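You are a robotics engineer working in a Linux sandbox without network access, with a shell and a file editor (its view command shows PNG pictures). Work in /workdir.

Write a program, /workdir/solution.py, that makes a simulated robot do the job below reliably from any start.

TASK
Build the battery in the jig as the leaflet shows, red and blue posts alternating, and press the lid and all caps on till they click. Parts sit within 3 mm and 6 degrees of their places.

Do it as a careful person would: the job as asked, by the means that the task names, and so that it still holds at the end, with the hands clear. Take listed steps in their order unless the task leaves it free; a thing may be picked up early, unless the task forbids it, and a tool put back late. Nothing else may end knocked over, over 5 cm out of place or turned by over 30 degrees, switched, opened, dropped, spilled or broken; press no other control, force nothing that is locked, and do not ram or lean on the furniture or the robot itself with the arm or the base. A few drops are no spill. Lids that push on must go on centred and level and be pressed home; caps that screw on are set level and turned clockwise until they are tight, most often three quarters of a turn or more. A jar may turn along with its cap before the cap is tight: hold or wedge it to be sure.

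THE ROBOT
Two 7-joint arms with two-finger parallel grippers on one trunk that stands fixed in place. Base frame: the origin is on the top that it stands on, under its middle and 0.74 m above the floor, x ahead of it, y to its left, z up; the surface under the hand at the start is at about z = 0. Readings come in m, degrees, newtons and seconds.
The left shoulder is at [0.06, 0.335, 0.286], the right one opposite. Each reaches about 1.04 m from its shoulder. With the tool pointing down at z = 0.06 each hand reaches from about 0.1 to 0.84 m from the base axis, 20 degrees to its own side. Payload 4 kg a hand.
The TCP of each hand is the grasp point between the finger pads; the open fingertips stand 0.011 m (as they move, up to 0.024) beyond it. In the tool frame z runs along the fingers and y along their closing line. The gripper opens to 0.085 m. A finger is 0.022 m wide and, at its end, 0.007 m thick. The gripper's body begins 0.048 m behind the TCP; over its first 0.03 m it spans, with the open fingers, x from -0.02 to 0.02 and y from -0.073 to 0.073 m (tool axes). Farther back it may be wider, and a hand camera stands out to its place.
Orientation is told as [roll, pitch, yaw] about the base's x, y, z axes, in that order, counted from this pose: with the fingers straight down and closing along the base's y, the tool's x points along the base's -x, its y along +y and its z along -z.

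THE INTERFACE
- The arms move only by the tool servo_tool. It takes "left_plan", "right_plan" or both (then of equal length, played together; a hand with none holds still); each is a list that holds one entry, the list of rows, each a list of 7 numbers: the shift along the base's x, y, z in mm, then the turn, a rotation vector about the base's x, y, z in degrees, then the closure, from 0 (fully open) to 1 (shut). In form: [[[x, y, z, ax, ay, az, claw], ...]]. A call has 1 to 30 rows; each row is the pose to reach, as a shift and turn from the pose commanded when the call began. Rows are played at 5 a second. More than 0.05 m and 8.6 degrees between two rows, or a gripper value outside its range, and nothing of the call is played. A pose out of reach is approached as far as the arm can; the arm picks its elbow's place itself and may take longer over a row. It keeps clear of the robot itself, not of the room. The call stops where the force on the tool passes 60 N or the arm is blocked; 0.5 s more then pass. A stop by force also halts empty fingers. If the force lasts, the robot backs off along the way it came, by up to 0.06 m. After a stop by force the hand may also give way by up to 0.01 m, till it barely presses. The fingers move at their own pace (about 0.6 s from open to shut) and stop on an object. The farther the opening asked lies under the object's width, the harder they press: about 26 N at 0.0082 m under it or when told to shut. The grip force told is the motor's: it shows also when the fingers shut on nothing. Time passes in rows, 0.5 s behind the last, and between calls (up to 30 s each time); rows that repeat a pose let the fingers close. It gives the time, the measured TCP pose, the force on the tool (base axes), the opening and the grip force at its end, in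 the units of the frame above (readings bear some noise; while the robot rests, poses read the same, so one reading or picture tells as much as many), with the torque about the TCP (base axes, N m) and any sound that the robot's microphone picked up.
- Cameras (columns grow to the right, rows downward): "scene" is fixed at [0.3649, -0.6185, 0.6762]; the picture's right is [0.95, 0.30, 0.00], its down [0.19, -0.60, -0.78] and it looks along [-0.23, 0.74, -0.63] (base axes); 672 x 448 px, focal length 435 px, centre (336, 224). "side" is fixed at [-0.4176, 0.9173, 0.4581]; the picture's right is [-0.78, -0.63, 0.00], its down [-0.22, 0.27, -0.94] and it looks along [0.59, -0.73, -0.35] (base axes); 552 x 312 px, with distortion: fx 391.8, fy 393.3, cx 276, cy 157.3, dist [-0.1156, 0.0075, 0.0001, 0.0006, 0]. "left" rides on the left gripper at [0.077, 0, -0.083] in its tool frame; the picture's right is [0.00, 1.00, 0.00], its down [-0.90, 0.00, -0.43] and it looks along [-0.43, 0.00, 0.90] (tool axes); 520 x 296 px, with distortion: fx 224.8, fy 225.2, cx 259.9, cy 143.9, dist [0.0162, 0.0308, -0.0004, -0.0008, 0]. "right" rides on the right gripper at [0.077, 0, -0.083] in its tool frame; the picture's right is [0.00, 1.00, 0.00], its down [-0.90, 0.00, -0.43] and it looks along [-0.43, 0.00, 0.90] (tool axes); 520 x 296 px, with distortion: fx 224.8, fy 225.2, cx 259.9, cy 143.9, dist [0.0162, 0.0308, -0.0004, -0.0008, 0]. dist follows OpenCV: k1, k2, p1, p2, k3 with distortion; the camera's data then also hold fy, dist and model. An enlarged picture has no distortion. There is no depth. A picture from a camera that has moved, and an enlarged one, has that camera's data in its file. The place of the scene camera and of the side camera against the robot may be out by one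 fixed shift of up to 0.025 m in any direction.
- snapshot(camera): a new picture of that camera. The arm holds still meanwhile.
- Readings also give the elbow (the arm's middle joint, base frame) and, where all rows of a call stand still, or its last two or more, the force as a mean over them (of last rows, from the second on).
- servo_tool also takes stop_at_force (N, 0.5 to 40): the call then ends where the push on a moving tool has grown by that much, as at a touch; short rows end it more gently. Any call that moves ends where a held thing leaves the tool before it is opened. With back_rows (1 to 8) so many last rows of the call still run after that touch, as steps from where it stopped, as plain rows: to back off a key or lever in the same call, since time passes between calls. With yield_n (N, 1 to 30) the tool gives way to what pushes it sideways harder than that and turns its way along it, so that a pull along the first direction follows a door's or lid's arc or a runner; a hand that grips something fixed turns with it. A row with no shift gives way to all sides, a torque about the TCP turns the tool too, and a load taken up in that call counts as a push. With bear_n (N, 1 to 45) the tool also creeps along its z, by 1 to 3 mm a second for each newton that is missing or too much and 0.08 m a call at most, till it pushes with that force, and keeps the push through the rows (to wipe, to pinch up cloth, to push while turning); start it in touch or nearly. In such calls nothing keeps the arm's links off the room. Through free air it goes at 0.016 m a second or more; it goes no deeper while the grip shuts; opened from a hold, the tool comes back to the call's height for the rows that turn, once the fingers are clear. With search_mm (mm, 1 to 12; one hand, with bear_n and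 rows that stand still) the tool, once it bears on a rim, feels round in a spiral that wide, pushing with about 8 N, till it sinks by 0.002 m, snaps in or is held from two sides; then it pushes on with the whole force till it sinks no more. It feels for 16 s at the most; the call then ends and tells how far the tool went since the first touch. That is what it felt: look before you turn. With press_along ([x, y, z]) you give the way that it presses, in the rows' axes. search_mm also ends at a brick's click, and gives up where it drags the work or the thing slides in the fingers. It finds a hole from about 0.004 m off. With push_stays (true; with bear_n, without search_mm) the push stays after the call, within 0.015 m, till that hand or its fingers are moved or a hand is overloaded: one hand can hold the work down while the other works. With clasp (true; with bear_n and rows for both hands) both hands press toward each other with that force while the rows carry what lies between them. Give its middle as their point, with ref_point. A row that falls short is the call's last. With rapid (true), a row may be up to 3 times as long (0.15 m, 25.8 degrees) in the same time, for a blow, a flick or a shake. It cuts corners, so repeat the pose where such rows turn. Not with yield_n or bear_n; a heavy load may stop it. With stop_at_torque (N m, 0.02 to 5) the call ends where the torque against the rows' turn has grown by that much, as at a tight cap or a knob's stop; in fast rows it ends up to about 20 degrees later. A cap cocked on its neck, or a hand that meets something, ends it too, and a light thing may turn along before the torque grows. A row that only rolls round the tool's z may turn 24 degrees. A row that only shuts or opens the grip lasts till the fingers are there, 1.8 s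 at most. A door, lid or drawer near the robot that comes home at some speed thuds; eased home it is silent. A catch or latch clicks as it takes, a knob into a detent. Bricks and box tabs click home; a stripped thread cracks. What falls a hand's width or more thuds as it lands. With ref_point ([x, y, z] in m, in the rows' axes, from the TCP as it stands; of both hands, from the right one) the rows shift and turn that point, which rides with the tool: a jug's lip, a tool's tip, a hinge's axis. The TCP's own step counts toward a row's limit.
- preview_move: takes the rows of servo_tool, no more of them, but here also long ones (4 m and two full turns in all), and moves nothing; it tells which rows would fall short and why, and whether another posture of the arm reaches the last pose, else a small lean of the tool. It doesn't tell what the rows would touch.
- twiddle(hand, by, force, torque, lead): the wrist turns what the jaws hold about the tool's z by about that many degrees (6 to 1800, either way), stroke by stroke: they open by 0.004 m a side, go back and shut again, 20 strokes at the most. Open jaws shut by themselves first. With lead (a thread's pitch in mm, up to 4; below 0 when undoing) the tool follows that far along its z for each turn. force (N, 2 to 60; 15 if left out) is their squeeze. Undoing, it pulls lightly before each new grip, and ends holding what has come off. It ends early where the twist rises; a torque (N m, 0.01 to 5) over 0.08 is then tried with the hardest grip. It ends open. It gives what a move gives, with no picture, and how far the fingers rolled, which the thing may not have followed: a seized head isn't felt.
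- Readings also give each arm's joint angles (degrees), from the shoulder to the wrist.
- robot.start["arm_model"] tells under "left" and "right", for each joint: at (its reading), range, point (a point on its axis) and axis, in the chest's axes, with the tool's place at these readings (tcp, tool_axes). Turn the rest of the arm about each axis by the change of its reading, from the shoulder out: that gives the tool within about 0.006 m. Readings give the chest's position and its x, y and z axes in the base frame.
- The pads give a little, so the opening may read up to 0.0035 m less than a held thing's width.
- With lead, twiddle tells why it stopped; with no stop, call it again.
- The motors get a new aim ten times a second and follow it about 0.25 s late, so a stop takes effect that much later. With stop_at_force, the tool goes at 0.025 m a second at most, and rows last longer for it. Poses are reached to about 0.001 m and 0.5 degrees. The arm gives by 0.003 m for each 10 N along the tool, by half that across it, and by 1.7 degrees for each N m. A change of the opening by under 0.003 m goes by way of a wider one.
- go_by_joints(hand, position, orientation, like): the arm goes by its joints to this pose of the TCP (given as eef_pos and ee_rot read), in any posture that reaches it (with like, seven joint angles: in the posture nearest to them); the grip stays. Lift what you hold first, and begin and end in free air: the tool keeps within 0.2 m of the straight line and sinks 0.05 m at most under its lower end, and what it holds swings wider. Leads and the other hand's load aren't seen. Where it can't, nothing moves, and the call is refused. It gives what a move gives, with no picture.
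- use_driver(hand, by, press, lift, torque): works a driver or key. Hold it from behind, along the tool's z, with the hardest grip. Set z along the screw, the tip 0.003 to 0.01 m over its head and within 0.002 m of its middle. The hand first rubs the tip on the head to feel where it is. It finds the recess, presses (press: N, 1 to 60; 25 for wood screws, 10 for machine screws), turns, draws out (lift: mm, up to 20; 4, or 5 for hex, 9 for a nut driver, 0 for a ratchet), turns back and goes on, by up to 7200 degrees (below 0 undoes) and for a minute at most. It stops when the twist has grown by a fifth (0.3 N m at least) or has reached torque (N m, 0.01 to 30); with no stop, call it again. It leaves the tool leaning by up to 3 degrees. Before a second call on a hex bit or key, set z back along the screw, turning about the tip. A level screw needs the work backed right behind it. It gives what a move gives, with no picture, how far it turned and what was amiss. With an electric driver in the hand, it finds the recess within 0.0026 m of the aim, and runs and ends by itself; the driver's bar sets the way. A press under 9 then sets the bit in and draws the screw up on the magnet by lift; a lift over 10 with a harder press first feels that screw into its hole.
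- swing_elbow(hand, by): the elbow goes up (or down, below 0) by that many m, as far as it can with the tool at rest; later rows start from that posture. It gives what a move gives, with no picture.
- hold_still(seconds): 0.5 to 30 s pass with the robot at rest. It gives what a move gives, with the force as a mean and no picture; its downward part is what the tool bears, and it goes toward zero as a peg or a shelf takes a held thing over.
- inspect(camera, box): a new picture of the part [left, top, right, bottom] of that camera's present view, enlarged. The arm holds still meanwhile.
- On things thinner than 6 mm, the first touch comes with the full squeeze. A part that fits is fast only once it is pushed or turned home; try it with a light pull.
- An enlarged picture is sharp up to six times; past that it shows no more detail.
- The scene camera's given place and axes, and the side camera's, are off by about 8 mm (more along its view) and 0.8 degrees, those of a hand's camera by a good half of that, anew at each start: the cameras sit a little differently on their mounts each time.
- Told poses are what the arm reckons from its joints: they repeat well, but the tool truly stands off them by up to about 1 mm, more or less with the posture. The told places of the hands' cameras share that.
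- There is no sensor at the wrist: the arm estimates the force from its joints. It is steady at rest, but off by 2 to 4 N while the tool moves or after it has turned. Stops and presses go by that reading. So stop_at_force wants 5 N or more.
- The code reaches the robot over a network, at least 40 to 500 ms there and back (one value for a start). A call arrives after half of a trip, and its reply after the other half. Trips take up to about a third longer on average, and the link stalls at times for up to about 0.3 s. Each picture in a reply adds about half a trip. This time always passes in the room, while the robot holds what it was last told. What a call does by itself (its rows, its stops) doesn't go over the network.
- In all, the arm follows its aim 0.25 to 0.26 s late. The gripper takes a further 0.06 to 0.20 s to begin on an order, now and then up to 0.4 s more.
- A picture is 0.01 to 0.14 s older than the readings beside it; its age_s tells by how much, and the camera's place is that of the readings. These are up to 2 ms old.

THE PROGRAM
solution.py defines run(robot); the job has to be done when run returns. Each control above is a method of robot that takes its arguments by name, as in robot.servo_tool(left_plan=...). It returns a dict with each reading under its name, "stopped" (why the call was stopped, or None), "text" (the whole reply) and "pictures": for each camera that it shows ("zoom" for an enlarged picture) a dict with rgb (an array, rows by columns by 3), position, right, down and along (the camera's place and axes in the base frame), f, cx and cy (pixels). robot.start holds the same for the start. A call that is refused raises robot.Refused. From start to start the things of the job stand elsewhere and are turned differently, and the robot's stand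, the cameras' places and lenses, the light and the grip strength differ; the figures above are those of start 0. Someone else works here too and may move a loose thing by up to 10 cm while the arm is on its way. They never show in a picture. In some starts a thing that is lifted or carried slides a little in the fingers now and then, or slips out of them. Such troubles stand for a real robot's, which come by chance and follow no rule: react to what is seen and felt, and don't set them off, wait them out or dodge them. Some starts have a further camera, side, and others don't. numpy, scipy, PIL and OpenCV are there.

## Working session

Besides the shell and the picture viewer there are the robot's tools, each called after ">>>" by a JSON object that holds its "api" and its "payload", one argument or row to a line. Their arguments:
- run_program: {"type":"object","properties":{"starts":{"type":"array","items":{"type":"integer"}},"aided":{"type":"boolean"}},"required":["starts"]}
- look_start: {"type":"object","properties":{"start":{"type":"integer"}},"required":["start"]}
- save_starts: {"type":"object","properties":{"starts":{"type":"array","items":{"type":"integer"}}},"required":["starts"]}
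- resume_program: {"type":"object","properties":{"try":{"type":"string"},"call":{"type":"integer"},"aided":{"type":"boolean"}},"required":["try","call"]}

Start 0 reads:
time: 0.0
left_eef_pos: [0.4135, 0.5052, 0.3663]
left_ee_rot: [0.0, 0.0, 0.0]
left_ft_force: [0.0, 0.0, 0.0]
left_torque: [0.0, 0.0, 0.0]
left_grip_width: 0.0853
left_grasp_force: 0.1
left_joint angles: [5.3, 12.4, 41.0, 84.1, -8.1, 86.5, -144.5]
left_elbow: [0.1541, 0.3279, 0.696]
right_eef_pos: [0.3748, 0.0297, 0.3141]
right_ee_rot: [0.0, 0.0, 0.1]
right_ft_force: [0.0, 0.0, 0.0]
right_torque: [0.0, 0.0, 0.0]
right_grip_width: 0.0853
right_grasp_force: 0.0
right_joint angles: [48.1, 23.5, -0.8, 75.3, 0.3, 81.2, 131.1]
right_elbow: [0.176, -0.2091, 0.672]
chest position: [0.0001, 0.0001, 0.2858]
chest axes: [[1.0, 0.0, 0.0], [0.0, 1.0, 0.0], [0.0, 0.0, 1.0]]
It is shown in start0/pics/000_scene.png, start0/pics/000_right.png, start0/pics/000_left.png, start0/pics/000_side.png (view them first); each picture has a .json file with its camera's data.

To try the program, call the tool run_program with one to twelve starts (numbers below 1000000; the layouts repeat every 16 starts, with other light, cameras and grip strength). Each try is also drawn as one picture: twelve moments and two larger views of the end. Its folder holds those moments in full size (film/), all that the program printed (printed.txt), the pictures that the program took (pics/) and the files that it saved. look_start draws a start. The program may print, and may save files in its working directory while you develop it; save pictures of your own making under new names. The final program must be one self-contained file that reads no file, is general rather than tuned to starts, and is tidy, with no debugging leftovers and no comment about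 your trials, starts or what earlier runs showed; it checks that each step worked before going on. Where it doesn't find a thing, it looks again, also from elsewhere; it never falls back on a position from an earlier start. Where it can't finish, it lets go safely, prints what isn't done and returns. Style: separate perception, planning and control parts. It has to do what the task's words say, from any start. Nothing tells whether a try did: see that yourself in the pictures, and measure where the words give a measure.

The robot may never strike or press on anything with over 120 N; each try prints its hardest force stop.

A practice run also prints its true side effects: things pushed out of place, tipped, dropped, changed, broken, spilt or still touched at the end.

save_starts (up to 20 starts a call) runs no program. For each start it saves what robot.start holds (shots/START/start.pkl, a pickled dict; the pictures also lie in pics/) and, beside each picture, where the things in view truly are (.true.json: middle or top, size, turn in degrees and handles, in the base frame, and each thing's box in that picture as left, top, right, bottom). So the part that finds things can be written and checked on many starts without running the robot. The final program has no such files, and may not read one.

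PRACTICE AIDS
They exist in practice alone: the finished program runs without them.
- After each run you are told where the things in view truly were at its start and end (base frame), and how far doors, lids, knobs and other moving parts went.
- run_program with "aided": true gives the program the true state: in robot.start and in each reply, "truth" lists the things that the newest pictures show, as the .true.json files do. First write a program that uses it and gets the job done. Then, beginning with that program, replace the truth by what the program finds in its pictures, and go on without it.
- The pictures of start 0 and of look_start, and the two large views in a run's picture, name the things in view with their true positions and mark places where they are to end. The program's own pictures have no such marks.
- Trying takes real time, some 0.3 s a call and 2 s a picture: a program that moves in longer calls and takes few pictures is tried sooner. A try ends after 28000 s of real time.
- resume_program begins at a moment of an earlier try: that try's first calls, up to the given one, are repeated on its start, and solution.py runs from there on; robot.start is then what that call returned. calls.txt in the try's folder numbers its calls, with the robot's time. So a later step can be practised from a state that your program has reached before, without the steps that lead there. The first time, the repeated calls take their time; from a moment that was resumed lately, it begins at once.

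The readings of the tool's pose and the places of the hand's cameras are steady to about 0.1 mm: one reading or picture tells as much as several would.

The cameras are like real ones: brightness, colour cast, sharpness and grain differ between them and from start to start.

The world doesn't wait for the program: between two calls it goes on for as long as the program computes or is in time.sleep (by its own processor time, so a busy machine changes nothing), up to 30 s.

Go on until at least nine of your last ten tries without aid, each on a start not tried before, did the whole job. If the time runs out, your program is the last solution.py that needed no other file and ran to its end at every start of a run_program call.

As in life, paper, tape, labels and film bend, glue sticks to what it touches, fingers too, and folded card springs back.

```bash
cd /workdir; ls -laR . | head -60; cat start0/pics/*.json
```

```text
.:
total 16
drwxr-xr-x  4 agent agent 4096 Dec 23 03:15 .
drwxr-xr-x 22 root  root  4096 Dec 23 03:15 ..
drwxr-xr-x  2 agent agent 4096 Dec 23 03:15 pics
drwxr-xr-x  3 agent agent 4096 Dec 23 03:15 start0

./pics:
total 8
drwxr-xr-x 2 agent agent 4096 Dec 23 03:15 .
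drwxr-xr-x 4 agent agent 4096 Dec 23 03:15 ..

./start0:
total 12
drwxr-xr-x 3 agent agent 4096 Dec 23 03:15 .
drwxr-xr-x 4 agent agent 4096 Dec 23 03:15 ..
drwxr-xr-x 2 agent agent 4096 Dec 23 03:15 pics

./start0/pics:
total 1184
drwxr-xr-x 2 agent agent   4096 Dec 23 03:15 .
drwxr-xr-x 3 agent agent   4096 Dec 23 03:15 ..
-rw-r--r-- 1 agent agent    272 Jan  1  1970 000_left.json
-rw-r--r-- 1 agent agent 226483 Jan  1  1970 000_left.png
-rw-r--r-- 1 agent agent    276 Jan  1  1970 000_right.json
-rw-r--r-- 1 agent agent 237451 Jan  1  1970 000_right.png
-rw-r--r-- 1 agent agent    198 Jan  1  1970 000_scene.json
-rw-r--r-- 1 agent agent 455622 Jan  1  1970 000_scene.png
-rw-r--r-- 1 agent agent    276 Jan  1  1970 000_side.json
-rw-r--r-- 1 agent agent 259584 Jan  1  1970 000_side.png
{"position": [0.3366, 0.5047, 0.4494], "right": [0.0006, 1.0, -0.0014], "down": [0.9025, 0.0, 0.4307], "along": [0.4307, -0.0015, -0.9025], "f": 224.8, "cx": 259.9, "cy": 143.9, "fy": 225.2, "dist": [0.0162, 0.0308, -0.0004, -0.0008, 0], "model": "radial", "age_s": 0.036}{"position": [0.2984, 0.0295, 0.3973], "right": [-0.0004, 1.0, -0.0016], "down": [0.9027, 0.0011, 0.4302], "along": [0.4302, -0.0013, -0.9027], "f": 224.8, "cx": 259.9, "cy": 143.9, "fy": 225.2, "dist": [0.0162, 0.0308, -0.0004, -0.0008, 0], "model": "radial", "age_s": 0.033}{"position": [0.3649, -0.6185, 0.6762], "right": [0.9547, 0.2976, 0.0], "down": [0.1877, -0.6022, -0.7759], "along": [-0.2309, 0.7408, -0.6308], "f": 435.3, "cx": 336.0, "cy": 224.0, "age_s": 0.036}{"position": [-0.4176, 0.9173, 0.4581], "right": [-0.7752, -0.6317, 0.0], "down": [-0.223, 0.2737, -0.9356], "along": [0.591, -0.7253, -0.3531], "f": 391.8, "cx": 276.0, "cy": 157.3, "fy": 393.3, "dist": [-0.1156, 0.0075, 0.0001, 0.0006, 0], "model": "radial",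 "age_s": 0.055}
```

View /workdir/start0/pics/000_scene.png

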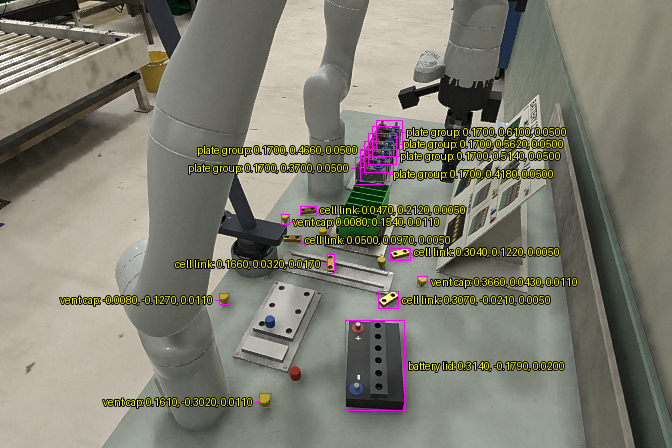

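View /workdir/start0/pics/000_right.png

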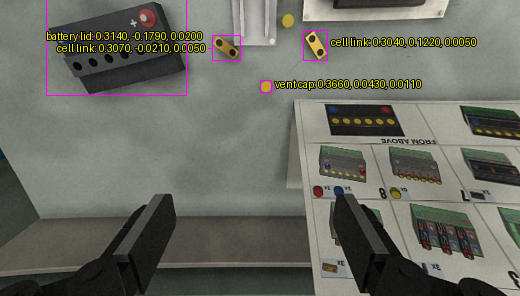

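View /workdir/start0/pics/000_left.png

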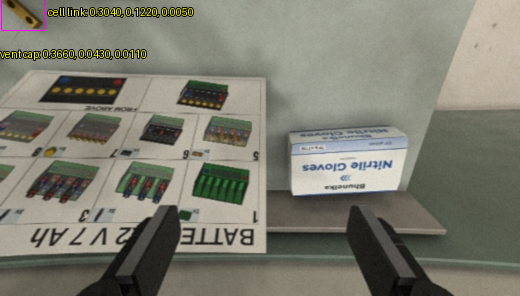

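View /workdir/start0/pics/000_side.png

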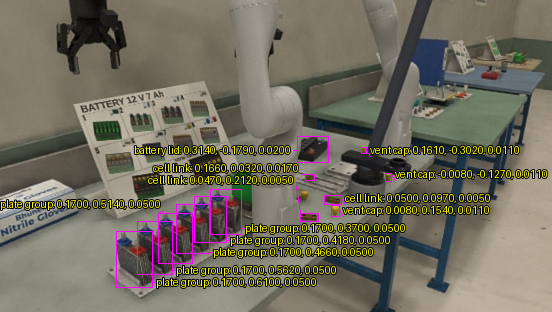

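>>> {"api": "save_starts", "payload": {
  "starts": [0,1,2,3,4,5,6,7,8,9,10,11,12,13,14,15]
}}

```text
shots/0: start.pkl, pics/000_scene.true.json, pics/000_right.true.json, pics/000_left.true.json, pics/000_side.true.json
shots/1: start.pkl, pics/000_scene.true.json, pics/000_right.true.json, pics/000_left.true.json, pics/000_side.true.json
shots/2: start.pkl, pics/000_scene.true.json, pics/000_right.true.json, pics/000_left.true.json, pics/000_side.true.json
shots/3: start.pkl, pics/000_scene.true.json, pics/000_right.true.json, pics/000_left.true.json, pics/000_side.true.json
shots/4: start.pkl, pics/000_scene.true.json, pics/000_right.true.json, pics/000_left.true.json, pics/000_side.true.json
shots/5: start.pkl, pics/000_scene.true.json, pics/000_right.true.json, pics/000_left.true.json, pics/000_side.true.json
shots/6: start.pkl, pics/000_scene.true.json, pics/000_right.true.json, pics/000_left.true.json, pics/000_side.true.json
shots/7: start.pkl, pics/000_scene.true.json, pics/000_right.true.json, pics/000_left.true.json, pics/000_side.true.json
shots/8: start.pkl, pics/000_scene.true.json, pics/000_right.true.json, pics/000_left.true.json, pics/000_side.true.json
shots/9: start.pkl, pics/000_scene.true.json, pics/000_right.true.json, pics/000_left.true.json, pics/000_side.true.json
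shots/10: start.pkl, pics/000_scene.true.json, pics/000_right.true.json, pics/000_left.true.json, pics/000_side.true.json
shots/11: start.pkl, pics/000_scene.true.json, pics/000_right.true.json, pics/000_left.true.json, pics/000_side.true.json
shots/12: start.pkl, pics/000_scene.true.json, pics/000_right.true.json, pics/000_left.true.json, pics/000_side.true.json
shots/13: start.pkl, pics/000_scene.true.json, pics/000_right.true.json, pics/000_left.true.json, pics/000_side.true.json
shots/14: start.pkl, pics/000_scene.true.json, pics/000_right.true.json, pics/000_left.true.json, pics/000_side.true.json
shots/15: start.pkl, pics/000_scene.true.json, pics/000_right.true.json, pics/000_left.true.json, pics/000_side.true.json
```

```bash
cd /workdir; nproc; free -g; python3 -c "import cv2, numpy, scipy, PIL; print(cv2.__version__, numpy.__version__, scipy.__version__, PIL.__version__)"; python3 --version; pip list 2>/dev/null
```

```text
2
               total        used        free      shared  buff/cache   available
Mem:               3           0           3           0           0           3
Swap:              0           0           0
4.12.0 2.3.5 1.16.1 12.3.0
Python 3.13.15
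```

```bash
cd /workdir; ls -R shots/0; for c in scene right left side; do echo $c; cat shots/0/pics/000_$c.true.json; echo; done; python3 -c "
import pickle
d=pickle.load(open('shots/0/start.pkl','rb'))
for k,v in d.items():
    if k=='pictures':
        for c,p in v.items(): print(c,{a:(b if a!='rgb' else b.shape) for a,b in p.items()})
    else: print(k,v)
"
```

```text
shots/0:
pics
start.pkl

shots/0/pics:
000_left.json
000_left.png
000_left.true.json
000_right.json
000_right.png
000_right.true.json
000_scene.json
000_scene.png
000_scene.true.json
000_side.json
000_side.png
000_side.true.json
scene
{"time_s": 0.0, "things": [{"name": "plate group", "centre": [0.17, 0.61, 0.05], "size": [0.02, 0.079, 0.087], "yaw": -90.0, "tilt": 0, "foot_top_z": [0.006, 0.093], "box": [376, 120, 402, 149]}, {"name": "plate group", "centre": [0.17, 0.562, 0.05], "size": [0.02, 0.079, 0.087], "yaw": -90.0, "tilt": 0, "foot_top_z": [0.006, 0.093], "box": [372, 126, 399, 156]}, {"name": "plate group", "centre": [0.17, 0.514, 0.05], "size": [0.02, 0.079, 0.087], "yaw": -90.0, "tilt": 0, "foot_top_z": [0.006, 0.093], "box": [368, 133, 396, 164]}, {"name": "plate group", "centre": [0.17, 0.466, 0.05], "size": [0.02, 0.079, 0.087], "yaw": -90.0, "tilt": 0, "foot_top_z": [0.006, 0.093], "box": [364, 141, 393, 172]}, {"name": "plate group", "centre": [0.17, 0.418, 0.05], "size": [0.02, 0.079, 0.087], "yaw": -90.0, "tilt": 0, "foot_top_z": [0.006, 0.093], "box": [360, 149, 389, 181]}, {"name": "plate group", "centre": [0.17, 0.37, 0.05], "size": [0.02, 0.079, 0.087], "yaw": -90.0, "tilt": 0, "foot_top_z": [0.006, 0.093], "box": [355, 157, 385, 184]}, {"name": "cell link", "centre": [0.304, 0.122, 0.005], "size": [0.041, 0.016, 0.01], "yaw": 37.0, "tilt": 0, "foot_top_z": [0.0, 0.01], "box":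 [390, 248, 410, 260]}, {"name": "cell link", "centre": [0.307, -0.021, 0.005], "size": [0.041, 0.016, 0.01], "yaw": -125.0, "tilt": 0, "foot_top_z": [0.0, 0.01], "box": [378, 291, 398, 308]}, {"name": "cell link", "centre": [0.047, 0.212, 0.005], "size": [0.041, 0.016, 0.01], "yaw": -150.0, "tilt": 0, "foot_top_z": [0.0, 0.01], "box": [300, 206, 316, 215]}, {"name": "cell link", "centre": [0.05, 0.097, 0.005], "size": [0.041, 0.016, 0.01], "yaw": -166.0, "tilt": 0, "foot_top_z": [0.0, 0.01], "box": [283, 235, 301, 243]}, {"name": "cell link", "centre": [0.166, 0.032, 0.017], "size": [0.041, 0.016, 0.01], "yaw": 108.0, "tilt": 16, "foot_top_z": [0.006, 0.028], "box": [327, 254, 334, 273]}, {"name": "battery lid", "centre": [0.314, -0.179, 0.02], "size": [0.157, 0.094, 0.04], "yaw": -76.0, "tilt": 0, "foot_top_z": [0.0, 0.04], "box": [345, 320, 404, 410]}, {"name": "vent cap", "centre": [0.008, 0.154, 0.011], "size": [0.018, 0.018, 0.022], "yaw": 88.0, "tilt": 0, "foot_top_z": [0.0, 0.022], "box": [281, 214, 289, 224]}, {"name": "vent cap", "centre": [0.161, -0.302, 0.011], "size": [0.018, 0.018, 0.022], "yaw": 94.0, "tilt": 0, "foot_top_z": [0.0, 0.022], "box": [259, 393, 271, 407]}, {"name": "vent cap", "centre": [-0.008, -0.127, 0.011], "size": [0.018, 0.018, 0.022], "yaw": 141.0, "tilt": 0, "foot_top_z": [0.0, 0.022], "box": [219, 293, 229, 304]}, {"name": "vent cap", "centre": [0.366, 0.043, 0.011], "size": [0.018, 0.018, 0.022], "yaw": 80.0, "tilt": 0, "foot_top_z": [0.0, 0.022], "box": [417, 276, 427, 287]}]}
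right
{"time_s": 0.0, "things": [{"name": "plate group", "centre": [0.17, 0.61, 0.05], "size": [0.02, 0.079, 0.087], "yaw": -90.0, "tilt": 0, "foot_top_z": [0.006, 0.093]}, {"name": "plate group", "centre": [0.17, 0.562, 0.05], "size": [0.02, 0.079, 0.087], "yaw": -90.0, "tilt": 0, "foot_top_z": [0.006, 0.093]}, {"name": "plate group", "centre": [0.17, 0.514, 0.05], "size": [0.02, 0.079, 0.087], "yaw": -90.0, "tilt": 0, "foot_top_z": [0.006, 0.093]}, {"name": "plate group", "centre": [0.17, 0.466, 0.05], "size": [0.02, 0.079, 0.087], "yaw": -90.0, "tilt": 0, "foot_top_z": [0.006, 0.093]}, {"name": "plate group", "centre": [0.17, 0.418, 0.05], "size": [0.02, 0.079, 0.087], "yaw": -90.0, "tilt": 0, "foot_top_z": [0.006, 0.093]}, {"name": "plate group", "centre": [0.17, 0.37, 0.05], "size": [0.02, 0.079, 0.087], "yaw": -90.0, "tilt": 0, "foot_top_z": [0.006, 0.093]}, {"name": "cell link", "centre": [0.304, 0.122, 0.005], "size": [0.041, 0.016, 0.01], "yaw": 37.0, "tilt": 0, "foot_top_z": [0.0, 0.01], "box": [303, 30, 327, 60]}, {"name": "cell link", "centre": [0.307, -0.021, 0.005], "size": [0.041, 0.016, 0.01], "yaw": -125.0, "tilt": 0, "foot_top_z": [0.0, 0.01], "box": [212, 35, 240, 60]}, {"name": "cell link", "centre": [0.047, 0.212, 0.005], "size": [0.041, 0.016, 0.01], "yaw": -150.0, "tilt": 0, "foot_top_z": [0.0, 0.01]}, {"name": "cell link", "centre": [0.05, 0.097, 0.005], "size": [0.041, 0.016, 0.01], "yaw": -166.0, "tilt": 0, "foot_top_z": [0.0, 0.01]}, {"name": "cell link", "centre": [0.166, 0.032, 0.017], "size": [0.041, 0.016, 0.01], "yaw": 108.0, "tilt": 16, "foot_top_z": [0.006, 0.028]}, {"name": "battery lid", "centre": [0.314, -0.179, 0.02], "size": [0.157, 0.094, 0.04], "yaw": -76.0, "tilt": 0, "foot_top_z": [0.0, 0.04], "box": [46, -5, 186, 95]}, {"name":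 "vent cap", "centre": [0.008, 0.154, 0.011], "size": [0.018, 0.018, 0.022], "yaw": 88.0, "tilt": 0, "foot_top_z": [0.0, 0.022]}, {"name": "vent cap", "centre": [0.161, -0.302, 0.011], "size": [0.018, 0.018, 0.022], "yaw": 94.0, "tilt": 0, "foot_top_z": [0.0, 0.022]}, {"name": "vent cap", "centre": [-0.008, -0.127, 0.011], "size": [0.018, 0.018, 0.022], "yaw": 141.0, "tilt": 0, "foot_top_z": [0.0, 0.022]}, {"name": "vent cap", "centre": [0.366, 0.043, 0.011], "size": [0.018, 0.018, 0.022], "yaw": 80.0, "tilt": 0, "foot_top_z": [0.0, 0.022], "box": [260, 80, 271, 92]}]}
left
{"time_s": 0.0, "things": [{"name": "plate group", "centre": [0.17, 0.61, 0.05], "size": [0.02, 0.079, 0.087], "yaw": -90.0, "tilt": 0, "foot_top_z": [0.006, 0.093]}, {"name": "plate group", "centre": [0.17, 0.562, 0.05], "size": [0.02, 0.079, 0.087], "yaw": -90.0, "tilt": 0, "foot_top_z": [0.006, 0.093]}, {"name": "plate group", "centre": [0.17, 0.514, 0.05], "size": [0.02, 0.079, 0.087], "yaw": -90.0, "tilt": 0, "foot_top_z": [0.006, 0.093]}, {"name": "plate group", "centre": [0.17, 0.466, 0.05], "size": [0.02, 0.079, 0.087], "yaw": -90.0, "tilt": 0, "foot_top_z": [0.006, 0.093]}, {"name": "plate group", "centre": [0.17, 0.418, 0.05], "size": [0.02, 0.079, 0.087], "yaw": -90.0, "tilt": 0, "foot_top_z": [0.006, 0.093]}, {"name": "plate group", "centre": [0.17, 0.37, 0.05], "size": [0.02, 0.079, 0.087], "yaw": -90.0, "tilt": 0, "foot_top_z": [0.006, 0.093]}, {"name": "cell link", "centre": [0.304, 0.122, 0.005], "size": [0.041, 0.016, 0.01], "yaw": 37.0, "tilt": 0, "foot_top_z": [0.0, 0.01], "box": [1, -5, 44, 30]}, {"name": "cell link", "centre": [0.307, -0.021, 0.005], "size": [0.041, 0.016, 0.01], "yaw": -125.0, "tilt": 0, "foot_top_z": [0.0, 0.01]}, {"name": "cell link", "centre": [0.047, 0.212, 0.005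], "size": [0.041, 0.016, 0.01], "yaw": -150.0, "tilt": 0, "foot_top_z": [0.0, 0.01]}, {"name": "cell link", "centre": [0.05, 0.097, 0.005], "size": [0.041, 0.016, 0.01], "yaw": -166.0, "tilt": 0, "foot_top_z": [0.0, 0.01]}, {"name": "cell link", "centre": [0.166, 0.032, 0.017], "size": [0.041, 0.016, 0.01], "yaw": 108.0, "tilt": 16, "foot_top_z": [0.006, 0.028]}, {"name": "battery lid", "centre": [0.314, -0.179, 0.02], "size": [0.157, 0.094, 0.04], "yaw": -76.0, "tilt": 0, "foot_top_z": [0.0, 0.04]}, {"name": "vent cap", "centre": [0.008, 0.154, 0.011], "size": [0.018, 0.018, 0.022], "yaw": 88.0, "tilt": 0, "foot_top_z": [0.0, 0.022]}, {"name": "vent cap", "centre": [0.161, -0.302, 0.011], "size": [0.018, 0.018, 0.022], "yaw": 94.0, "tilt": 0, "foot_top_z": [0.0, 0.022]}, {"name": "vent cap", "centre": [-0.008, -0.127, 0.011], "size": [0.018, 0.018, 0.022], "yaw": 141.0, "tilt": 0, "foot_top_z": [0.0, 0.022]}, {"name": "vent cap", "centre": [0.366, 0.043, 0.011], "size": [0.018, 0.018, 0.022], "yaw": 80.0, "tilt": 0, "foot_top_z": [0.0, 0.022], "box": [-31, 45, -3, 60]}]}
side
{"time_s": 0.0, "things": [{"name": "plate group", "centre": [0.17, 0.61, 0.05], "size": [0.02, 0.079, 0.087], "yaw": -90.0, "tilt": 0, "foot_top_z": [0.006, 0.093], "box": [116, 231, 152, 287]}, {"name": "plate group", "centre": [0.17, 0.562, 0.05], "size": [0.02, 0.079, 0.087], "yaw": -90.0, "tilt": 0, "foot_top_z": [0.006, 0.093], "box": [137, 221, 172, 274]}, {"name": "plate group", "centre": [0.17, 0.514, 0.05], "size": [0.02, 0.079, 0.087], "yaw": -90.0, "tilt": 0, "foot_top_z": [0.006, 0.093], "box": [158, 213, 192, 263]}, {"name": "plate group", "centre": [0.17, 0.466, 0.05], "size": [0.02, 0.079, 0.087], "yaw": -90.0, "tilt": 0, "foot_top_z": [0.006, 0.093], "box": [176, 204, 209, 253]},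 {"name": "plate group", "centre": [0.17, 0.418, 0.05], "size": [0.02, 0.079, 0.087], "yaw": -90.0, "tilt": 0, "foot_top_z": [0.006, 0.093], "box": [194, 196, 226, 242]}, {"name": "plate group", "centre": [0.17, 0.37, 0.05], "size": [0.02, 0.079, 0.087], "yaw": -90.0, "tilt": 0, "foot_top_z": [0.006, 0.093], "box": [210, 189, 241, 234]}, {"name": "cell link", "centre": [0.304, 0.122, 0.005], "size": [0.041, 0.016, 0.01], "yaw": 37.0, "tilt": 0, "foot_top_z": [0.0, 0.01]}, {"name": "cell link", "centre": [0.307, -0.021, 0.005], "size": [0.041, 0.016, 0.01], "yaw": -125.0, "tilt": 0, "foot_top_z": [0.0, 0.01]}, {"name": "cell link", "centre": [0.047, 0.212, 0.005], "size": [0.041, 0.016, 0.01], "yaw": -150.0, "tilt": 0, "foot_top_z": [0.0, 0.01], "box": [300, 213, 318, 221]}, {"name": "cell link", "centre": [0.05, 0.097, 0.005], "size": [0.041, 0.016, 0.01], "yaw": -166.0, "tilt": 0, "foot_top_z": [0.0, 0.01], "box": [324, 195, 341, 204]}, {"name": "cell link", "centre": [0.166, 0.032, 0.017], "size": [0.041, 0.016, 0.01], "yaw": 108.0, "tilt": 16, "foot_top_z": [0.006, 0.028], "box": [305, 174, 314, 180]}, {"name": "battery lid", "centre": [0.314, -0.179, 0.02], "size": [0.157, 0.094, 0.04], "yaw": -76.0, "tilt": 0, "foot_top_z": [0.0, 0.04], "box": [297, 136, 328, 162]}, {"name": "vent cap", "centre": [0.008, 0.154, 0.011], "size": [0.018, 0.018, 0.022], "yaw": 88.0, "tilt": 0, "foot_top_z": [0.0, 0.022], "box": [331, 205, 339, 216]}, {"name": "vent cap", "centre": [0.161, -0.302, 0.011], "size": [0.018, 0.018, 0.022], "yaw": 94.0, "tilt": 0, "foot_top_z": [0.0, 0.022], "box": [361, 147, 366, 153]}, {"name": "vent cap", "centre": [-0.008, -0.127, 0.011], "size": [0.018, 0.018, 0.022], "yaw": 141.0, "tilt": 0, "foot_top_z": [0.0, 0.022], "box": [385, 173, 391, 181]}, {"name":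 "vent cap", "centre": [0.366, 0.043, 0.011], "size": [0.018, 0.018, 0.022], "yaw": 80.0, "tilt": 0, "foot_top_z": [0.0, 0.022]}]}
stopped None
text time: 0.0
left_eef_pos: [0.4135, 0.5052, 0.3663]
left_ee_rot: [0.0, 0.0, 0.0]
left_ft_force: [0.0, 0.0, 0.0]
left_torque: [0.0, 0.0, 0.0]
left_grip_width: 0.0853
left_grasp_force: 0.1
left_joint angles: [5.3, 12.4, 41.0, 84.1, -8.1, 86.5, -144.5]
left_elbow: [0.1541, 0.3279, 0.696]
right_eef_pos: [0.3748, 0.0297, 0.3141]
right_ee_rot: [0.0, 0.0, 0.1]
right_ft_force: [0.0, 0.0, 0.0]
right_torque: [0.0, 0.0, 0.0]
right_grip_width: 0.0853
right_grasp_force: 0.0
right_joint angles: [48.1, 23.5, -0.8, 75.3, 0.3, 81.2, 131.1]
right_elbow: [0.176, -0.2091, 0.672]
chest position: [0.0001, 0.0001, 0.2858]
chest axes: [[1.0, 0.0, 0.0], [0.0, 1.0, 0.0], [0.0, 0.0, 1.0]]
time 0.0
left_eef_pos [0.4135, 0.5052, 0.3663]
left_ee_rot [0.0, 0.0, 0.0]
left_ft_force [0.0, 0.0, 0.0]
left_torque [0.0, 0.0, 0.0]
left_grip_width 0.0853
left_grasp_force 0.1
left_joint angles [5.3, 12.4, 41.0, 84.1, -8.1, 86.5, -144.5]
left_elbow [0.1541, 0.3279, 0.696]
right_eef_pos [0.3748, 0.0297, 0.3141]
right_ee_rot [0.0, 0.0, 0.1]
right_ft_force [0.0, 0.0, 0.0]
right_torque [0.0, 0.0, 0.0]
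right_grip_width 0.0853
right_grasp_force 0.0
right_joint angles [48.1, 23.5, -0.8, 75.3, 0.3, 81.2, 131.1]
right_elbow [0.176, -0.2091, 0.672]
chest position [0.0001, 0.0001, 0.2858]
chest axes [[1.0, 0.0, 0.0], [0.0, 1.0, 0.0], [0.0, 0.0, 1.0]]
scene {'position': array([ 0.3649, -0.6185,  0.6762]), 'right': array([0.9547, 0.2976, 0.    ]), 'down': array([ 0.1877, -0.6022, -0.7759]), 'along': array([-0.2309,  0.7408, -0.6308]), 'f': 435.3, 'cx': 336.0, 'cy': 224.0, 'age_s': 0.036, 'rgb': (448, 672, 3)}
right {'position': array([0.2984, 0.0295, 0.3973]), 'right': array([-4.0e-04,  1.0e+00, -1.6e-03]), 'down': array([0.9027, 0.0011, 0.4302]), 'along': array([ 0.4302, -0.0013, -0.9027]), 'f': 224.8, 'cx': 259.9, 'cy': 143.9, 'fy': 225.2, 'dist': array([ 0.0162,  0.0308, -0.0004, -0.0008,  0.    ]), 'model': 'radial', 'age_s': 0.033, 'rgb': (296, 520, 3)}
left {'position': array([0.3366, 0.5047, 0.4494]), 'right': array([ 6.0e-04,  1.0e+00, -1.4e-03]), 'down': array([0.9025, 0.    , 0.4307]), 'along': array([ 0.4307, -0.0015, -0.9025]), 'f': 224.8, 'cx': 259.9, 'cy': 143.9, 'fy': 225.2, 'dist': array([ 0.0162,  0.0308, -0.0004, -0.0008,  0.    ]), 'model': 'radial', 'age_s': 0.036, 'rgb': (296, 520, 3)}
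side {'position': array([-0.4176,  0.9173,  0.4581]), 'right': array([-0.7752, -0.6317,  0.    ]), 'down': array([-0.223 ,  0.2737, -0.9356]), 'along': array([ 0.591 , -0.7253, -0.3531]), 'f': 391.8, 'cx': 276.0, 'cy': 157.3, 'fy': 393.3, 'dist': array([-1.156e-01,  7.500e-03,  1.000e-04,  6.000e-04,  0.000e+00]), 'model': 'radial', 'age_s': 0.055, 'rgb': (312, 552, 3)}
arm_model {'left': {'at': [5.29, 12.37, 40.98, 84.15, -8.09, 86.48, -144.48], 'range': [[-175.0, 175.0], [-126.0, 126.0], [-175.0, 175.0], [2.0, 145.0], [-175.0, 175.0], [-117.0, 117.0], [-175.0, 175.0]], 'point': [[0.06, 0.33, -0.1283], [0.0605, 0.3354, 0.0], [0.106, 0.3375, 0.2055], [0.1545, 0.3282, 0.4101], [0.3274, 0.4439, 0.3965], [0.4136, 0.5052, 0.39], [0.4137, 0.5051, 0.2225]], 'axis': [[0.0, 0.0, -1.0], [0.0922, 0.9957, 0.0], [0.2133, -0.0197, 0.9768], [-0.5682, 0.8108, 0.1405], [0.8124, 0.5799, -0.0613], [-0.581, 0.8139, 0.0], [0.0001, 0.0, -1.0]], 'slides': [False, False, False, False, False, False, False], 'tcp': [0.4137, 0.5051, 0.0805], 'tool_axes': [[-1.0, 0.0, -0.0001], [0.0, 1.0, 0.0], [0.0001, 0.0, -1.0]]}, 'right': {'at': [48.12, 23.5, -0.82, 75.32, 0.31, 81.2, 131.14], 'range': [[-175.0, 175.0], [-126.0, 126.0], [-175.0, 175.0], [2.0, 145.0], [-175.0, 175.0], [-117.0, 117.0], [-175.0, 175.0]], 'point': [[0.06, -0.33, -0.1283], [0.064, -0.3336, 0.0], [0.1248, -0.2754, 0.193], [0.176, -0.2087, 0.3859], [0.3065, -0.0493, 0.354], [0.3752, 0.0297, 0.3378], [0.3749, 0.0298, 0.1703]], 'axis': [[0.0, 0.0, 1.0], [-0.7445, 0.6676, 0.0], [-0.2662, -0.2969, -0.9171], [-0.7532, 0.6578, 0.0057], [-0.6493, -0.7449, 0.1534], [-0.7538, 0.6572, 0.0004], [0.0006, 0.0001, 1.0]], 'slides': [False, False, False, False, False, False, False], 'tcp': [0.3748, 0.0298, 0.0283], 'tool_axes': [[-1.0, -0.0009, 0.0006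], [-0.0009, 1.0, -0.0001], [-0.0006, -0.0001, -1.0]]}}
```

```bash
cd /workdir; mkdir -p dev; python3 -c "
import pickle, numpy as np, cv2
for g in range(4):
  ims=[]
  for s in range(g*4,g*4+4):
    d=pickle.load(open(f'shots/{s}/start.pkl','rb'))
    im=d['pictures']['scene']['rgb'][:,:,::-1].copy()
    print(s,{c:(p['rgb'].shape,round(p['f'])) for c,p in d['pictures'].items()}, d['pictures']['scene']['position'], d['left_eef_pos'], d['right_eef_pos'])
    im=cv2.resize(im,(900,600))
    cv2.putText(im,str(s),(10,30),0,1,(0,0,255),2)
    ims.append(im)
  cv2.imwrite(f'dev/scenes{g}.png',np.vstack([np.hstack(ims[:2]),np.hstack(ims[2:])]))
"
```

```text
0 {'scene': ((448, 672, 3), 435), 'right': ((296, 520, 3), 225), 'left': ((296, 520, 3), 225), 'side': ((312, 552, 3), 392)} [ 0.3649 -0.6185  0.6762] [0.4135, 0.5052, 0.3663] [0.3748, 0.0297, 0.3141]
1 {'scene': ((448, 672, 3), 615), 'right': ((296, 520, 3), 225), 'left': ((296, 520, 3), 225), 'side': ((312, 552, 3), 392)} [ 0.5159 -1.1278  0.8   ] [0.4674, 0.2766, 0.37] [0.4348, -0.1473, 0.3459]
2 {'scene': ((448, 672, 3), 590), 'right': ((296, 520, 3), 225), 'left': ((296, 520, 3), 225), 'side': ((312, 552, 3), 373)} [-0.1344  0.1891  1.0575] [0.4034, 0.4549, 0.3149] [0.3701, 0.0676, 0.3781]
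3 {'scene': ((448, 672, 3), 541), 'right': ((296, 520, 3), 225), 'left': ((296, 520, 3), 225), 'side': ((312, 552, 3), 392)} [-0.0755 -0.1574  1.1   ] [0.4585, -0.0371, 0.3789] [0.4418, -0.6038, 0.2741]
4 {'scene': ((448, 672, 3), 565), 'right': ((296, 520, 3), 225), 'left': ((296, 520, 3), 225), 'side': ((312, 552, 3), 342)} [-0.1413  0.2328  1.0768] [0.3815, 0.5404, 0.3279] [0.3753, 0.027, 0.3583]
5 {'scene': ((448, 672, 3), 556), 'right': ((296, 520, 3), 225), 'left': ((296, 520, 3), 225), 'side': ((312, 552, 3), 392)} [-0.1603 -0.1207  1.1326] [0.5427, -0.0191, 0.3172] [0.4416, -0.5742, 0.3183]
6 {'scene': ((448, 672, 3), 440), 'right': ((296, 520, 3), 225), 'left': ((296, 520, 3), 225), 'side': ((312, 552, 3), 378)} [-0.2999 -0.9051  0.7161] [0.4561, -0.0573, 0.3775] [0.3667, -0.5689, 0.3389]
7 {'scene': ((448, 672, 3), 615), 'right': ((296, 520, 3), 225), 'left': ((296, 520, 3), 225), 'side': ((312, 552, 3), 364)} [-0.3126 -0.2965  1.3946] [0.4538, -0.0727, 0.3783] [0.0619, -0.677, 0.316]
8 {'scene': ((448, 672, 3), 611), 'right': ((296, 520, 3), 225), 'left': ((296, 520, 3), 225), 'side': ((312, 552, 3), 392)} [-0.0921  0.0896  1.171 ] [0.401, 0.5807, 0.3568] [0.3757, 0.0015, 0.2872]
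9 {'scene': ((448, 672, 3), 505), 'right': ((296, 520, 3), 225), 'left': ((296, 520, 3), 225), 'side': ((312, 552, 3), 392)} [0.2041 0.0126 1.1562] [0.4582, -0.0368, 0.3783] [0.3901, -0.491, 0.3462]
10 {'scene': ((448, 672, 3), 581), 'right': ((296, 520, 3), 225), 'left': ((296, 520, 3), 225), 'side': ((312, 552, 3), 369)} [ 0.1906 -0.0644  1.1501] [0.4575, -0.0467, 0.378] [0.4543, -0.6002, 0.3057]
11 {'scene': ((448, 672, 3), 615), 'right': ((296, 520, 3), 225), 'left': ((296, 520, 3), 225), 'side': ((312, 552, 3), 380)} [-0.1957 -0.0204  1.3877] [0.4649, 0.5741, 0.3111] [0.3762, 0.0126, 0.3227]
12 {'scene': ((448, 672, 3), 565), 'right': ((296, 520, 3), 225), 'left': ((296, 520, 3), 225), 'side': ((312, 552, 3), 392)} [-0.1476 -0.1372  1.078 ] [0.4568, -0.056, 0.3782] [0.4157, -0.4673, 0.3192]
13 {'scene': ((448, 672, 3), 558), 'right': ((296, 520, 3), 225), 'left': ((296, 520, 3), 225), 'side': ((312, 552, 3), 392)} [-0.0574 -0.0534  1.1274] [0.4509, 0.0888, 0.2801] [0.3698, -0.2734, 0.3589]
14 {'scene': ((448, 672, 3), 556), 'right': ((296, 520, 3), 225), 'left': ((296, 520, 3), 225), 'side': ((312, 552, 3), 325)} [-0.1481 -0.1642  1.0663] [0.5421, 0.043, 0.2903] [0.4317, -0.3298, 0.3013]
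15 {'scene': ((448, 672, 3), 515), 'right': ((296, 520, 3), 225), 'left': ((296, 520, 3), 225), 'side': ((312, 552, 3), 383)} [-0.3451 -0.9152  0.6737] [0.4528, -0.0813, 0.2848] [0.4185, -0.5148, 0.278]
```

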